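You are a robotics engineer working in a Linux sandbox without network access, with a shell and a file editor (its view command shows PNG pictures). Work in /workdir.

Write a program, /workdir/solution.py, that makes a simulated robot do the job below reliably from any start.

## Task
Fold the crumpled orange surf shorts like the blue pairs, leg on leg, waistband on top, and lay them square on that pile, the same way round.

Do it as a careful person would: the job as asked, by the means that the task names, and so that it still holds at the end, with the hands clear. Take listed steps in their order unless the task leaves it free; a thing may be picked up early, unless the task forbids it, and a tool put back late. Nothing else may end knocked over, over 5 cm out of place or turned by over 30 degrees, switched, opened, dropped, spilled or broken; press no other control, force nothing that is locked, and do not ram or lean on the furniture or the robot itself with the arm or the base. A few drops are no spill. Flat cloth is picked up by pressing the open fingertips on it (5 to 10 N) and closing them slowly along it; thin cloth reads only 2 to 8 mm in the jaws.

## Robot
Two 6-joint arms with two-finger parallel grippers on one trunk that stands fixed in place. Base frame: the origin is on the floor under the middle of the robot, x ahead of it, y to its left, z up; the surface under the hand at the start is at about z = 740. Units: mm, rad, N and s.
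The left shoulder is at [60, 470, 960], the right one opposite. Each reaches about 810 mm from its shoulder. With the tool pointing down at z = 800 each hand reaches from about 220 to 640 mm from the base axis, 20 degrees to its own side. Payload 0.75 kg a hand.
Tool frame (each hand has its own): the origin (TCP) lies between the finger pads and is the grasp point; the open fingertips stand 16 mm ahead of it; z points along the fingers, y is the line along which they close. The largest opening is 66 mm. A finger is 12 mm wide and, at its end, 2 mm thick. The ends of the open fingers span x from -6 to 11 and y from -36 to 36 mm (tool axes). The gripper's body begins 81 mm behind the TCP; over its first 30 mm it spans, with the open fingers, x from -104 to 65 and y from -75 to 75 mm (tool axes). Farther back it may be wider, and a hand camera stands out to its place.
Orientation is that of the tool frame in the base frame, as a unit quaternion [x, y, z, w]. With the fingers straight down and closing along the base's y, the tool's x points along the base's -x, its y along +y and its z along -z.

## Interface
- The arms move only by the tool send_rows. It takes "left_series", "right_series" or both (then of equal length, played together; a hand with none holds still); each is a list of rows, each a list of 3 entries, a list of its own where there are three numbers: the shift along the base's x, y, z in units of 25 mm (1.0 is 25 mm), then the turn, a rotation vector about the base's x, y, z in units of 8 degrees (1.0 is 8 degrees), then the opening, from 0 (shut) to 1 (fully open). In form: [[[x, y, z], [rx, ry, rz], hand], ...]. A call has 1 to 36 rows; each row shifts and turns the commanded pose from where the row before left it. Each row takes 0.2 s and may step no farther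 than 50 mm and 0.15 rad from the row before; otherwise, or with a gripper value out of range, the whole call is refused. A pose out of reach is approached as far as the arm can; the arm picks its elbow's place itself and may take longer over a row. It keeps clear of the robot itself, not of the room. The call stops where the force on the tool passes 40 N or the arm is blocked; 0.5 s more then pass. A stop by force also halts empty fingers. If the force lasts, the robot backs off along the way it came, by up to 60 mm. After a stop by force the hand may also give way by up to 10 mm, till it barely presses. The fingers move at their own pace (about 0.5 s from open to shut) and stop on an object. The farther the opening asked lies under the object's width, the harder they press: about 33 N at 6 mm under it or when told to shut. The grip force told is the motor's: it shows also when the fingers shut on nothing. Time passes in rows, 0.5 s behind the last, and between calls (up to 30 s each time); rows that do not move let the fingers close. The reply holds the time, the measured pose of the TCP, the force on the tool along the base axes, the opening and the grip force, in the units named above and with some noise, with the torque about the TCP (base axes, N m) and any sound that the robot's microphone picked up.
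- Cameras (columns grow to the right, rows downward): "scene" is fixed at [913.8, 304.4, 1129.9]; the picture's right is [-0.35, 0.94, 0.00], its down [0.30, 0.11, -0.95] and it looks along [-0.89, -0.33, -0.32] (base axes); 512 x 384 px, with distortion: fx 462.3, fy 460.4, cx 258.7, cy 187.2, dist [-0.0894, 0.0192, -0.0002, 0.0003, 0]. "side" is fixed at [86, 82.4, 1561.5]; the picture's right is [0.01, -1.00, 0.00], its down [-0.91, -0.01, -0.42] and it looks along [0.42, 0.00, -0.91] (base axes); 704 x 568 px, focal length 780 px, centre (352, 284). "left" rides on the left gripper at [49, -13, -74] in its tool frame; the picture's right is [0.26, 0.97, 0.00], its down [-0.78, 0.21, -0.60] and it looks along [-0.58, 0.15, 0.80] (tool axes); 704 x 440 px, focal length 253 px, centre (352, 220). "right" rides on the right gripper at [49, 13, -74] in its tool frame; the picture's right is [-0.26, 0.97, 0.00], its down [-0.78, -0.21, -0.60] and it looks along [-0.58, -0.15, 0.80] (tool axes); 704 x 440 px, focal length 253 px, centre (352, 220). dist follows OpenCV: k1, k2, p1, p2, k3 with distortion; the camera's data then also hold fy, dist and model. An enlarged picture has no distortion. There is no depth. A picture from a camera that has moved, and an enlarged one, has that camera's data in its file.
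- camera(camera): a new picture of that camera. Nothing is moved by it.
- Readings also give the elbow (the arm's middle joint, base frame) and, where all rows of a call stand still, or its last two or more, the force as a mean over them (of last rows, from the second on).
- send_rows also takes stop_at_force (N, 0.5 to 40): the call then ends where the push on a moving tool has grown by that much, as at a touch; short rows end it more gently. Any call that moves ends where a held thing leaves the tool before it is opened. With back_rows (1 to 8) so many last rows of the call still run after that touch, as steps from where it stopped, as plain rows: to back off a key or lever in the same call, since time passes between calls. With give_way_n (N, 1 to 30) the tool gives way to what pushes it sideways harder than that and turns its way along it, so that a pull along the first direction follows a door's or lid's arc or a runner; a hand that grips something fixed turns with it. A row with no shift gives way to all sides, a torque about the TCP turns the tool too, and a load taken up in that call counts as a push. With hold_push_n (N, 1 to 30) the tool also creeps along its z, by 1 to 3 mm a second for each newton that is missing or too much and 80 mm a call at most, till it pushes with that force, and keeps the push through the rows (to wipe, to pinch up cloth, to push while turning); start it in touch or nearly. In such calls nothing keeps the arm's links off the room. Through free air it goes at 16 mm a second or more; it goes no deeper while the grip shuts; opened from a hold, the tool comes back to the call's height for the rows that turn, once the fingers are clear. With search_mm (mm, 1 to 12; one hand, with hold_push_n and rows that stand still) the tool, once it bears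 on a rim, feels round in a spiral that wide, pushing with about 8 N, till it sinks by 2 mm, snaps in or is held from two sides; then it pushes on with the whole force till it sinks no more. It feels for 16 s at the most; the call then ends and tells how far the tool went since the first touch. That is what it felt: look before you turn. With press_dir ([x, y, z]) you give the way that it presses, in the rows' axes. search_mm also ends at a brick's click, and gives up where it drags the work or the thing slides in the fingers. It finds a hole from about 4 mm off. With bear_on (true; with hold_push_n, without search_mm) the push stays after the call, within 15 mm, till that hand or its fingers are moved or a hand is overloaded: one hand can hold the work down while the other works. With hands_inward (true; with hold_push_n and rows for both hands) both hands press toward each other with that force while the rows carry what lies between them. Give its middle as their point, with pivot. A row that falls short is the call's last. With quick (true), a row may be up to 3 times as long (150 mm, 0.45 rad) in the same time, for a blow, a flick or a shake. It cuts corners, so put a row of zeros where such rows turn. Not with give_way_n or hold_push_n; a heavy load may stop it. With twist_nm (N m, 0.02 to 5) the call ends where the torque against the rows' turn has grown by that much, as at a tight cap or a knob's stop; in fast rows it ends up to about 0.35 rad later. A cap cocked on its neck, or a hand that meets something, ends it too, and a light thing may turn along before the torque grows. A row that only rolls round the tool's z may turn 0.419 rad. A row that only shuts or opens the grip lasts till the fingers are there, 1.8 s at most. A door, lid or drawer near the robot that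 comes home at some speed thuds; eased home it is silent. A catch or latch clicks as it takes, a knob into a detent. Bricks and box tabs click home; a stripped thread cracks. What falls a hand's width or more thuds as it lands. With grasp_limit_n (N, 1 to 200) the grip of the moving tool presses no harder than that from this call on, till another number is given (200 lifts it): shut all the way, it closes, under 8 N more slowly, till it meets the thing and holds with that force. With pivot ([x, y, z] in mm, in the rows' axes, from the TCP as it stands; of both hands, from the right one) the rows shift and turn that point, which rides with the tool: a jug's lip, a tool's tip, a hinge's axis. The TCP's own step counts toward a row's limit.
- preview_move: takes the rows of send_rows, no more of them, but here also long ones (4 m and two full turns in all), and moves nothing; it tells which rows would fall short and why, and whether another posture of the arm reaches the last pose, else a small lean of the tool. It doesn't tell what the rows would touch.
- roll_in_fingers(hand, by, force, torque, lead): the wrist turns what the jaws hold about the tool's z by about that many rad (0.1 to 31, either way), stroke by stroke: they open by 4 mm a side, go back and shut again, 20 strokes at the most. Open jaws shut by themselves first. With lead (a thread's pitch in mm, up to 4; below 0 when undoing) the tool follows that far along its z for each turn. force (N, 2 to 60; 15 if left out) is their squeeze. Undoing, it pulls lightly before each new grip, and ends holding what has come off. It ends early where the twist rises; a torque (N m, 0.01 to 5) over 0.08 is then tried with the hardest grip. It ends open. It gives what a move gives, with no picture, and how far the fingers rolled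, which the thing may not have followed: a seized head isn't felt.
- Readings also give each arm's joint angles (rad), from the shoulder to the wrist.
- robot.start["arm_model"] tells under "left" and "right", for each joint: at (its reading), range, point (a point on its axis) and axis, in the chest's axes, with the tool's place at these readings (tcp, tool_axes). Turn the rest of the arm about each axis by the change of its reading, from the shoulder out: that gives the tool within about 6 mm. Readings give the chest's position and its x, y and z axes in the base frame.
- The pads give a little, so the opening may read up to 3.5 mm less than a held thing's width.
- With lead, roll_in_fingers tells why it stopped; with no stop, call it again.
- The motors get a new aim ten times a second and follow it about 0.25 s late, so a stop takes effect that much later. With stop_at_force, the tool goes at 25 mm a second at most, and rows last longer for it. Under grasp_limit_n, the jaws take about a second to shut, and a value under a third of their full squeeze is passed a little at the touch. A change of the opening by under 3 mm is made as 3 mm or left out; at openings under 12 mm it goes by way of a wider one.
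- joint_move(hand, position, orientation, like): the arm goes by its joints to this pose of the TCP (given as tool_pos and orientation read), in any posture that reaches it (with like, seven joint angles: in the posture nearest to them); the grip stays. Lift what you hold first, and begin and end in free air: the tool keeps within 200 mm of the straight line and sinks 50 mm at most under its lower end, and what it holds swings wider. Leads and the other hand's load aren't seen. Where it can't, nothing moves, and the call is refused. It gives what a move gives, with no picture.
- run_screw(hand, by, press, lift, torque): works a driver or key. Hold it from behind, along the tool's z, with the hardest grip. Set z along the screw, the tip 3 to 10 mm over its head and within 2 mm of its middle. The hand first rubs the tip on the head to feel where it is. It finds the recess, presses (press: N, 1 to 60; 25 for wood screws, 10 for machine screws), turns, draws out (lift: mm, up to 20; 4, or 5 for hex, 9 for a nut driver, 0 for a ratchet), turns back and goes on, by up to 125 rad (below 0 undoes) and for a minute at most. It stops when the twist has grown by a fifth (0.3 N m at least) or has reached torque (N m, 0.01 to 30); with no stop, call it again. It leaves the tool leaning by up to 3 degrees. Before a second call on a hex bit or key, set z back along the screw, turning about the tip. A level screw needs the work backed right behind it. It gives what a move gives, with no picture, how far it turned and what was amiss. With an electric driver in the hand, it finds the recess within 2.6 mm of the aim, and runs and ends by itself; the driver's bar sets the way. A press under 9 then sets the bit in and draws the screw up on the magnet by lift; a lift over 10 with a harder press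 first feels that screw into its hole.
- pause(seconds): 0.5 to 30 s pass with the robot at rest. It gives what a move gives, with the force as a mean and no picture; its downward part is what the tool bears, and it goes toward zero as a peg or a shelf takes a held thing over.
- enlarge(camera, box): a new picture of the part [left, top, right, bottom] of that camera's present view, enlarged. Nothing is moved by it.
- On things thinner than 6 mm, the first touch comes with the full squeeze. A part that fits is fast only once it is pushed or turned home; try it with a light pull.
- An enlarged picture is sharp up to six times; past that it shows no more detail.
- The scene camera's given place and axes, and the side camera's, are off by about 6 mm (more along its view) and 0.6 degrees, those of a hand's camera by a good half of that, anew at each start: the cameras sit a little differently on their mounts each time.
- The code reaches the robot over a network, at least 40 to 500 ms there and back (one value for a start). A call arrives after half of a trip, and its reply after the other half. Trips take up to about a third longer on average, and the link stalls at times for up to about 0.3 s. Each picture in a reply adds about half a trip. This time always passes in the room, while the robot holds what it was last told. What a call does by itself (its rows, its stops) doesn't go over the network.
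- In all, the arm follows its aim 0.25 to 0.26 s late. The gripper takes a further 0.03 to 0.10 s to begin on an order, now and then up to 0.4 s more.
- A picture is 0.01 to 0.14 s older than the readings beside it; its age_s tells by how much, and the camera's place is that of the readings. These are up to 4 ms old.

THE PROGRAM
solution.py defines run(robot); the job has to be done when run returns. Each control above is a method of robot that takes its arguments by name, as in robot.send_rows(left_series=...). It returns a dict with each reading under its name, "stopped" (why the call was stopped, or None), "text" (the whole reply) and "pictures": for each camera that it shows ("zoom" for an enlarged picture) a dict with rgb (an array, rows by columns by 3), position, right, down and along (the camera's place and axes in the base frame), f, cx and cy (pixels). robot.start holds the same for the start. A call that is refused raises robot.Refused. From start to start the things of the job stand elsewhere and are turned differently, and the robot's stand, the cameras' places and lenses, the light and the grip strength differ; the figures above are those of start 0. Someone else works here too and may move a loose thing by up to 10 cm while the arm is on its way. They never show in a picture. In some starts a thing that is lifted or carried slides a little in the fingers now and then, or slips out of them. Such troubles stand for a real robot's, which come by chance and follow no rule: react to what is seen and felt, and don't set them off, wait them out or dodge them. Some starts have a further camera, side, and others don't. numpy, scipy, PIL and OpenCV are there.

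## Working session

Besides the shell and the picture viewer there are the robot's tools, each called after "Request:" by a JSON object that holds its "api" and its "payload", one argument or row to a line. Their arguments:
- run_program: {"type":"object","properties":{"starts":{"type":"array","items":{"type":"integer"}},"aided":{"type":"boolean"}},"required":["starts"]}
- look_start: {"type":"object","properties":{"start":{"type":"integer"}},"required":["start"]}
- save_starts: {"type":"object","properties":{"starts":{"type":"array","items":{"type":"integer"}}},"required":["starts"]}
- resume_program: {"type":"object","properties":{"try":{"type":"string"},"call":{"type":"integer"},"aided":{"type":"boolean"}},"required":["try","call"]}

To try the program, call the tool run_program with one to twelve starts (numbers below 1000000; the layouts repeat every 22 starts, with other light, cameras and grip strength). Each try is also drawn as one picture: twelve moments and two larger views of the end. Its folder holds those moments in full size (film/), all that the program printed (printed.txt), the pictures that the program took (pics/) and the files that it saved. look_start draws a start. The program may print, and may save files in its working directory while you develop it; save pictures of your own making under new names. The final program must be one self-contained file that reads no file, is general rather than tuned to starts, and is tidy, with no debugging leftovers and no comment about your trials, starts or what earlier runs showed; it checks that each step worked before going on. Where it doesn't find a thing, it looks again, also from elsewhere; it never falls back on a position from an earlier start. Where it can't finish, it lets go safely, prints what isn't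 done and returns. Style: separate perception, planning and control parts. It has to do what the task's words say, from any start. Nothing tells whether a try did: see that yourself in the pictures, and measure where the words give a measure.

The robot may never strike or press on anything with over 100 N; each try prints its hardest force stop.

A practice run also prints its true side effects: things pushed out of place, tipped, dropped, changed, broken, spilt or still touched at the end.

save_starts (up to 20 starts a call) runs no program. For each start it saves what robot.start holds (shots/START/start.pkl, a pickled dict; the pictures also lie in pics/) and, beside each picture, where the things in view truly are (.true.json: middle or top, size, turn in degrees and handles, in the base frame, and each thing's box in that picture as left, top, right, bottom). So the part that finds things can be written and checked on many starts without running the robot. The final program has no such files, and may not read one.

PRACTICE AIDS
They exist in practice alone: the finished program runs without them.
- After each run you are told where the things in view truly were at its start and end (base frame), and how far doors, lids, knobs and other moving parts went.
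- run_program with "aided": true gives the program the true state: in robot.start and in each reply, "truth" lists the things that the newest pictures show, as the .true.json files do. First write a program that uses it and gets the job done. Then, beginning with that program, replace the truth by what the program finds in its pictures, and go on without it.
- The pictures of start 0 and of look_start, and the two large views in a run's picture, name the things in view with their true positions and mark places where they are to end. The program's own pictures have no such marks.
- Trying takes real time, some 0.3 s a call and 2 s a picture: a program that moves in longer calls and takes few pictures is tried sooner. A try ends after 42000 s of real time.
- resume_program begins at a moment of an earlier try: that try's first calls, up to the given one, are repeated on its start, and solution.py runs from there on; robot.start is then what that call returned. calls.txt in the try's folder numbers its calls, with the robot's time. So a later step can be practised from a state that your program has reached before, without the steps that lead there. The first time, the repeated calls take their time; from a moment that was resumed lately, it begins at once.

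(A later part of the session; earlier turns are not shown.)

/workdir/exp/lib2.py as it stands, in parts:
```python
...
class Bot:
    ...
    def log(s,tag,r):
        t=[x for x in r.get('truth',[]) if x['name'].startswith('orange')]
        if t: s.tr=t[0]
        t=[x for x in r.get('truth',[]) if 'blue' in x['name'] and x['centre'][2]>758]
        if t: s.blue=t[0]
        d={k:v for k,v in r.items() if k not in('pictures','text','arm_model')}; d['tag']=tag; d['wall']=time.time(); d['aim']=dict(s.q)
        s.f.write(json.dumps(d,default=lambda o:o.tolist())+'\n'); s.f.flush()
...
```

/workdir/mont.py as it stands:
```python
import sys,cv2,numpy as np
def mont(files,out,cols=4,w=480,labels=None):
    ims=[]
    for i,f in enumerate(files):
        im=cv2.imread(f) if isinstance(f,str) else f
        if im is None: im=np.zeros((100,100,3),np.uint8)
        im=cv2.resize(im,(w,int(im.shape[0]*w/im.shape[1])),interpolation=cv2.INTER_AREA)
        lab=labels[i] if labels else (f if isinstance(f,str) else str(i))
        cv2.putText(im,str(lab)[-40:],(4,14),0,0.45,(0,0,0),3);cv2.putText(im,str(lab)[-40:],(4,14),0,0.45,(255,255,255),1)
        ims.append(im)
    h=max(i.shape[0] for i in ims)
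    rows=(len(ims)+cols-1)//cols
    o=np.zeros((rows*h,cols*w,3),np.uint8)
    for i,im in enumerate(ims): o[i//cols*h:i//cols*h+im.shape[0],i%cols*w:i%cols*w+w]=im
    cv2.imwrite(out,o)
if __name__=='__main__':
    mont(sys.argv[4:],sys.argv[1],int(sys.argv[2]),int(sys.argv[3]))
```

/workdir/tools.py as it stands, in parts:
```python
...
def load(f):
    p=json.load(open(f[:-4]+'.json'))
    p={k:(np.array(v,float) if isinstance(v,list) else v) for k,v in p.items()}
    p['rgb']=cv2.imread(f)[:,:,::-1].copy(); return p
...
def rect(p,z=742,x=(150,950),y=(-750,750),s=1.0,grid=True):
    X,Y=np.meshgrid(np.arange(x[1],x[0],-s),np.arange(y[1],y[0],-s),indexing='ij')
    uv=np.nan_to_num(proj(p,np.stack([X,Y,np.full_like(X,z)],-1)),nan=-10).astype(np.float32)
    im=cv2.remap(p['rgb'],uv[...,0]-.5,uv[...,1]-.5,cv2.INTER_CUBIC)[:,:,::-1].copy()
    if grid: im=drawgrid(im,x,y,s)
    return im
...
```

View /workdir/tmp/m1.png

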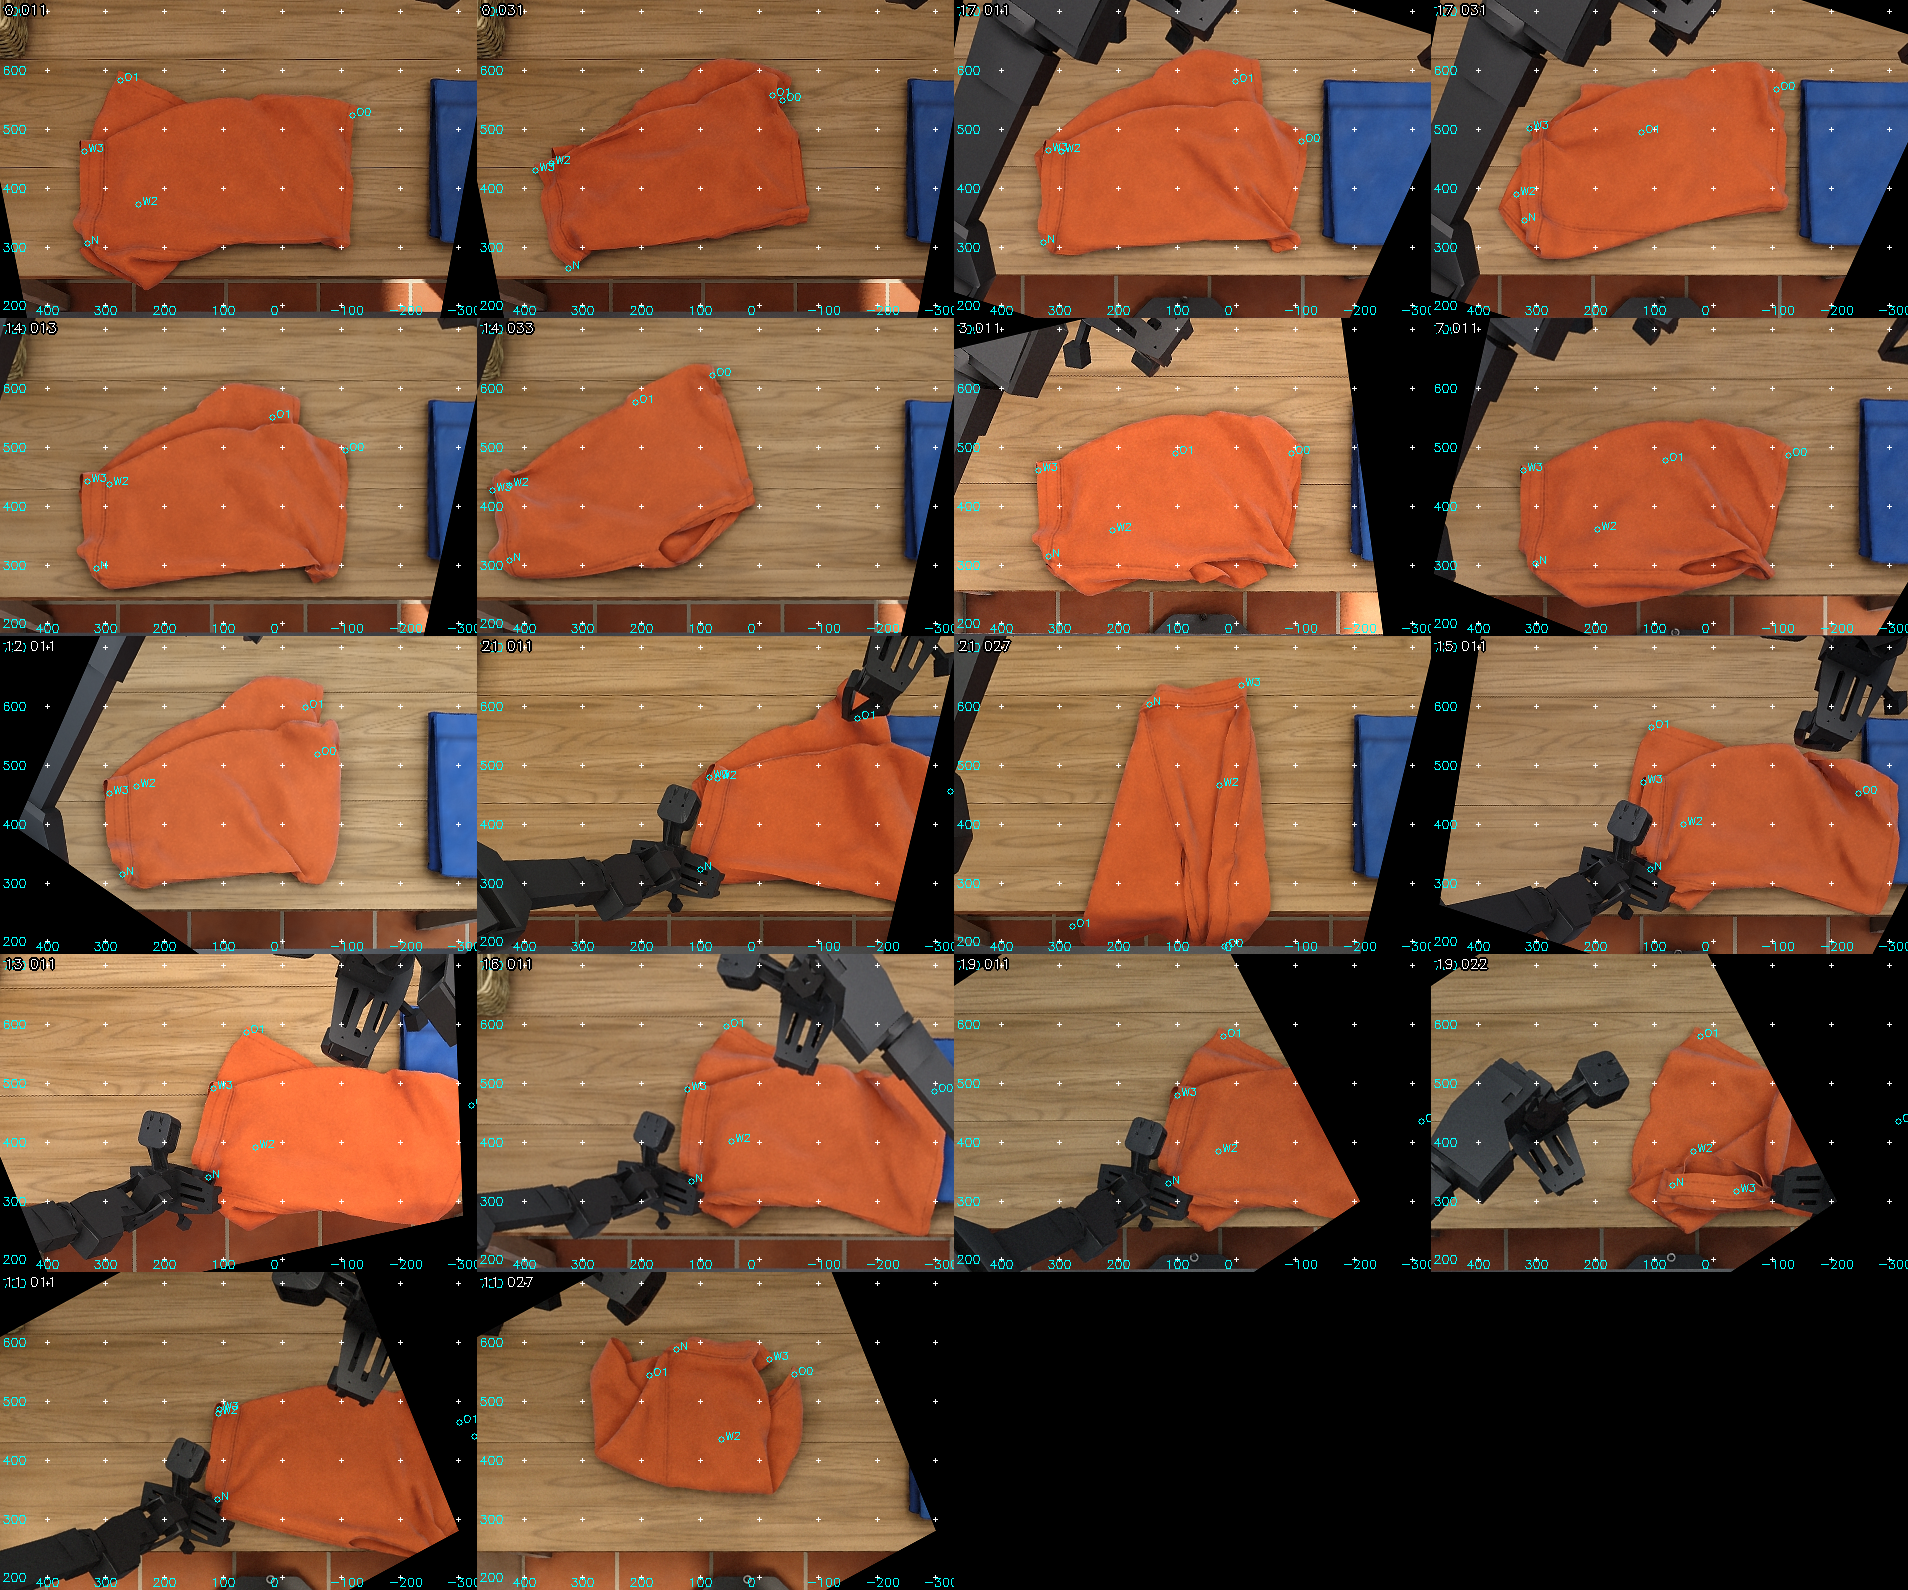

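```bash
cd /workdir && python - <<'E'
import pickle,json,numpy as np
from tools import *
s=pickle.load(open('shots/0/start.pkl','rb'))
print(json.dumps(s['arm_model']['right'])[:1500])
import glob
for l in open('runs/008_start0/log.jsonl'):
    d=json.loads(l)
    for k,v in d.items():
        if 'out of reach' in k: print(d['tag'],v[:200],d[k.split()[0]+'_joint angles'],d[k.split()[0]+'_tool_pos'])
for l in open('runs/008_start3/log.jsonl'):
    d=json.loads(l)
    if d['tag']=='pinch0' and d['time']>15: print({k:v for k,v in d.items() if 'pos' in k or 'orient' in k or 'elbow' in k}, d['aim'])
ims=[]
for f in ['runs/008_start0/pics/052_right.png','runs/008_start12/pics/'+sorted(x.split('/')[-1] for x in glob.glob('runs/008_start12/pics/*right.png'))[-1]]:
    ims.append(rect(load(f),772,(240,660),(-640,-200),.6))
ims.append(rect(load('shots/16/pics/000_side.png'),772,(240,660),(-640,-200),.6))
mont(ims,'tmp/m1.png',3,ims[0].shape[1],'abc')
E
```

```text
{"at": [0.94876, 0.4845, 0.0, 1.08106, 0.0, 1.59959, 0.94265], "range": [[-3.05433, 3.05433], [-1.81514, 1.22173], [0.0, 0.0], [0.03491, 3.10669], [-3.05433, 3.05433], [-1.8326, 2.19911], [-3.05433, 3.05433]], "point": [[60.0, -470.0, -48.1], [60.0, -470.0, 0.0], [60.0, -470.0, 0.0], [172.1, -313.6, 237.7], [288.7, -151.1, 238.8], [346.9, -69.8, 239.3], [345.5, -71.8, 134.6]], "axis": [[0.0, 0.0, 1.0], [-0.8127, 0.5827, 0.0], [0.0, 0.0, 0.0], [-0.8127, 0.5827, 0.0], [0.5827, 0.8127, 0.0052], [-0.8127, 0.5827, 0.0], [-0.0137, -0.0192, -0.9997]], "slides": [false, false, false, false, false, false, false], "tcp": [344.3, -73.6, 39.6], "tool_axes": [[-0.9999, -0.0053, 0.013], [-0.0055, 0.9998, -0.0191], [-0.0129, -0.0192, -0.9997]]}
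pinch row 3 (row 3: joint 2 at its end (1 is at the shoulder); short by 5.0 mm and 0.0 rad) [0.873, 1.22, 0.0, 0.813, -0.572, 0.201, 0.653] [546.3, 76.4, 755.9]
pinch+ row 1 (row 1: joint 2 at its end (1 is at the shoulder); short by 13.0 mm and 0.017 rad) [0.873, 1.222, 0.0, 0.815, -0.634, 0.194, 0.71] [547.8, 75.7, 756.4]
pinch++ row 1 (row 1: joint 2 at its end (1 is at the shoulder); short by 15.0 mm and 0.017 rad) [0.873, 1.222, 0.0, 0.815, -0.62, 0.192, 0.707] [547.4, 76.1, 756.1]
lay row 15 (row 15: joint 2 at its end (1 is at the shoulder); short by 12.0 mm and 0.017 rad) [1.215, 1.232, 0.0, 0.606, 0.106, 0.29, -0.347] [319.6, -246.2, 819.0]
lay+ row 3 (row 3: joint 2 at its end (1 is at the shoulder); short by 10.0 mm and 0.035 rad) [1.248, 1.232, 0.0, 0.642, 0.017, 0.206, -0.316] [301.2, -254.2, 816.0]
{'left_tool_pos': [374.7, 94.1, 978.9], 'left_orientation': [0.185, 0.981, -0.036, 0.043], 'left_elbow': [169.0, 339.9, 1214.1], 'right_tool_pos': [456.2, -48.9, 960.4], 'right_orientation': [-0.129, 0.945, 0.002, 0.302], 'right_elbow': [175.0, -305.2, 1189.8], 'chest position': [0.0, -0.1, 959.9]} {'left': [299.3494228791204, 41.51595990070603, 771.0, -7.536226940145468, 0.0, 0.0, 1.0], 'right': [537.2763350824257, 10.039231204721062, 771.0, -2.7451735681357254, 36.195670626230964, -40.073350595095, 1.0]}
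```

View /workdir/tmp/m1.png

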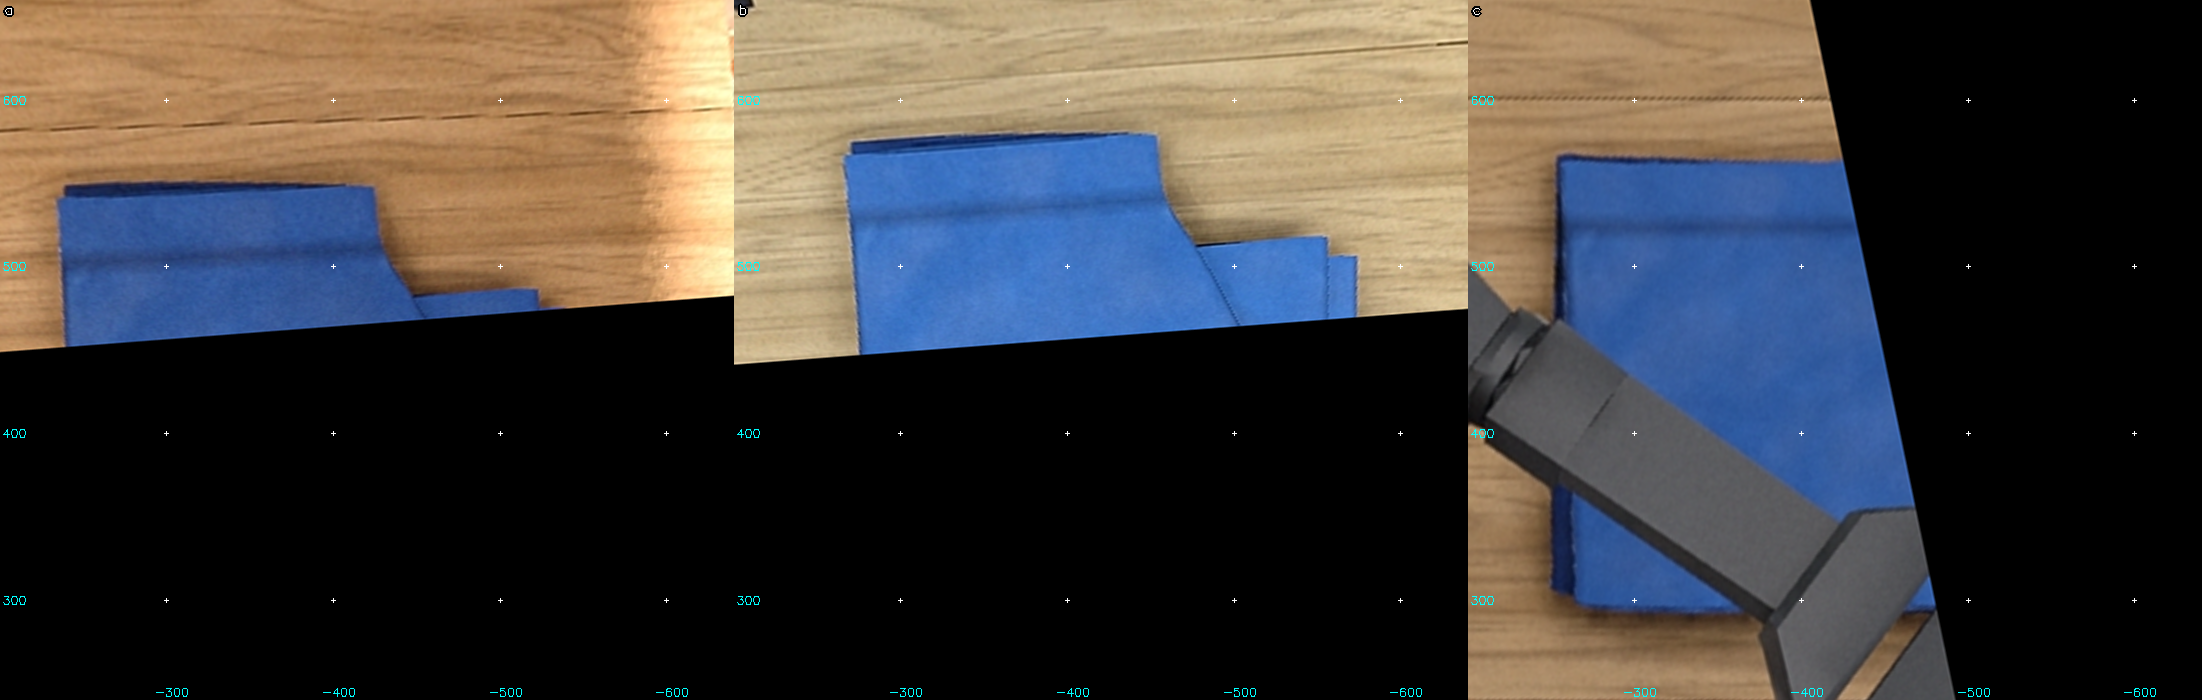

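```bash
cd /workdir && python - <<'E'
from tools import *
import re
res=[]
for f in glob.glob('runs/00[5678]*/pics/*side.png')+glob.glob('runs/00[5678]*/pics/*right.png')+glob.glob('shots/*/pics/000_side.png'):
    p=load(f); im=rect(p,772,(240,680),(-640,-120),4,False).astype(int)
    res.append((((im[...,0]>im[...,2]+40)).sum()*16,f))
res.sort(reverse=True); print(res[:8])
ims=[rect(load(f),772,(240,680),(-640,-120),.8) for _,f in res[:6]]
mont(ims,'tmp/m1.png',3,ims[0].shape[1],[f for _,f in res[:6]])
E
```

```text
[(np.int64(69184), 'runs/007_start21/pics/014_right.png'), (np.int64(68752), 'runs/007_start19/pics/022_right.png'), (np.int64(68384), 'runs/007_start12/pics/017_right.png'), (np.int64(67904), 'runs/007_start12/pics/014_side.png'), (np.int64(67888), 'runs/008_start12/pics/031_side.png'), (np.int64(67712), 'runs/008_start12/pics/026_side.png'), (np.int64(67440), 'runs/008_start12/pics/011_side.png'), (np.int64(67344), 'runs/006_start21/pics/012_right.png')]
```

View /workdir/tmp/m1.png

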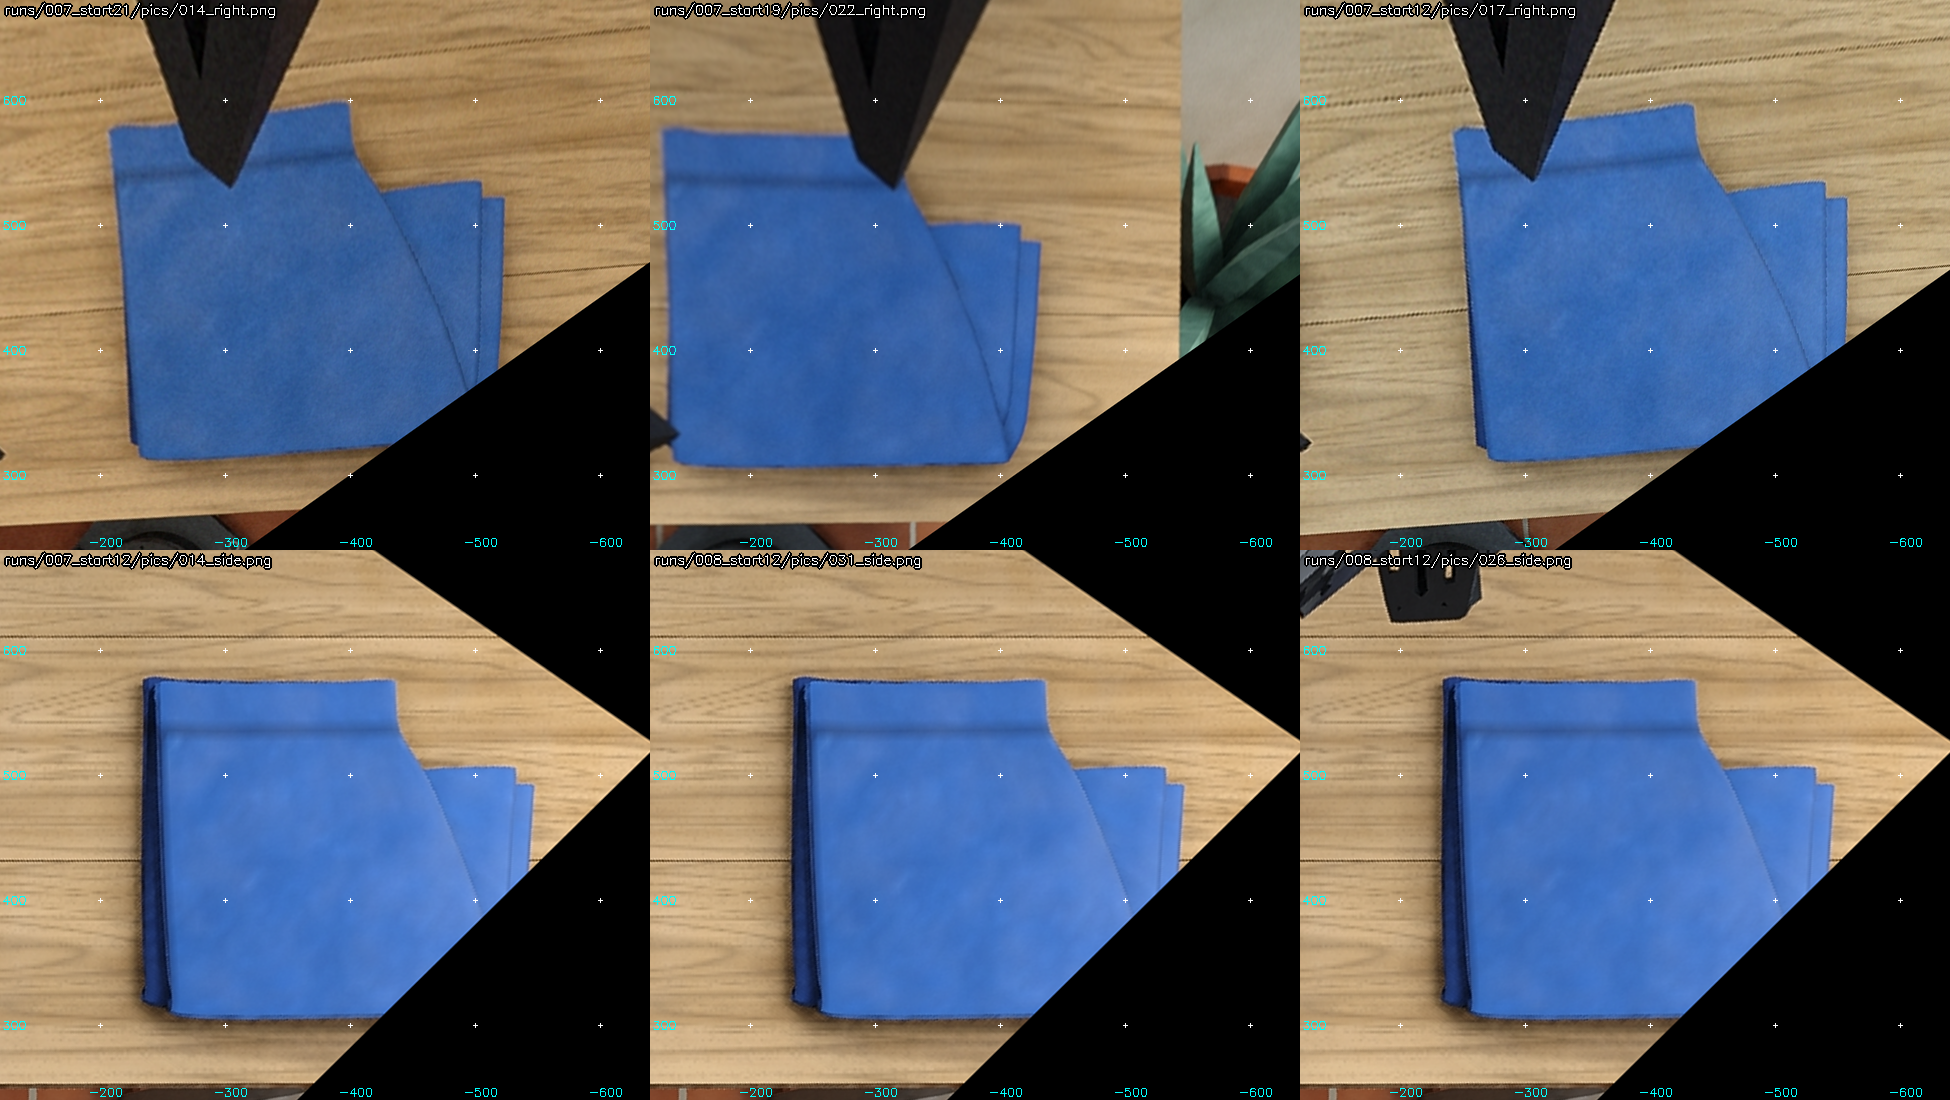

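```bash
cd /workdir && ls runs/008_start0/pics/*.png runs/008_start14/pics/*.png| xargs -n1 basename | tr '\n' ' '; python mont.py tmp/m1.png 3 620 runs/008_start0/pics/026_left.png runs/008_start0/pics/027_right.png runs/008_start0/pics/025_side.png runs/008_start14/pics/028_left.png runs/008_start14/pics/029_right.png runs/008_start14/pics/027_side.png runs/008_start0/pics/033_left.png runs/008_start0/pics/034_right.png runs/008_start17/pics/034_right.png
```

```text
000_left.png 000_right.png 000_scene.png 000_side.png 002_left.png 003_right.png 007_scene.png 011_side.png 012_scene.png 013_left.png 014_right.png 016_left.png 017_right.png 021_scene.png 022_side.png 024_scene.png 025_side.png 026_left.png 027_right.png 031_side.png 032_scene.png 033_left.png 034_right.png 036_left.png 037_right.png 044_scene.png 045_side.png 050_side.png 051_scene.png 052_right.png 000_left.png 000_right.png 000_scene.png 000_side.png 001_scene.png 002_right.png 004_left.png 005_right.png 009_scene.png 013_side.png 014_scene.png 015_left.png 016_right.png 018_left.png 019_right.png 023_scene.png 024_side.png 026_scene.png 027_side.png 028_left.png 029_right.png 033_side.png 034_scene.png 035_left.png 036_right.png 039_left.png 040_right.png 049_scene.png 050_side.png 055_side.png 056_scene.png 057_right.png 
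```

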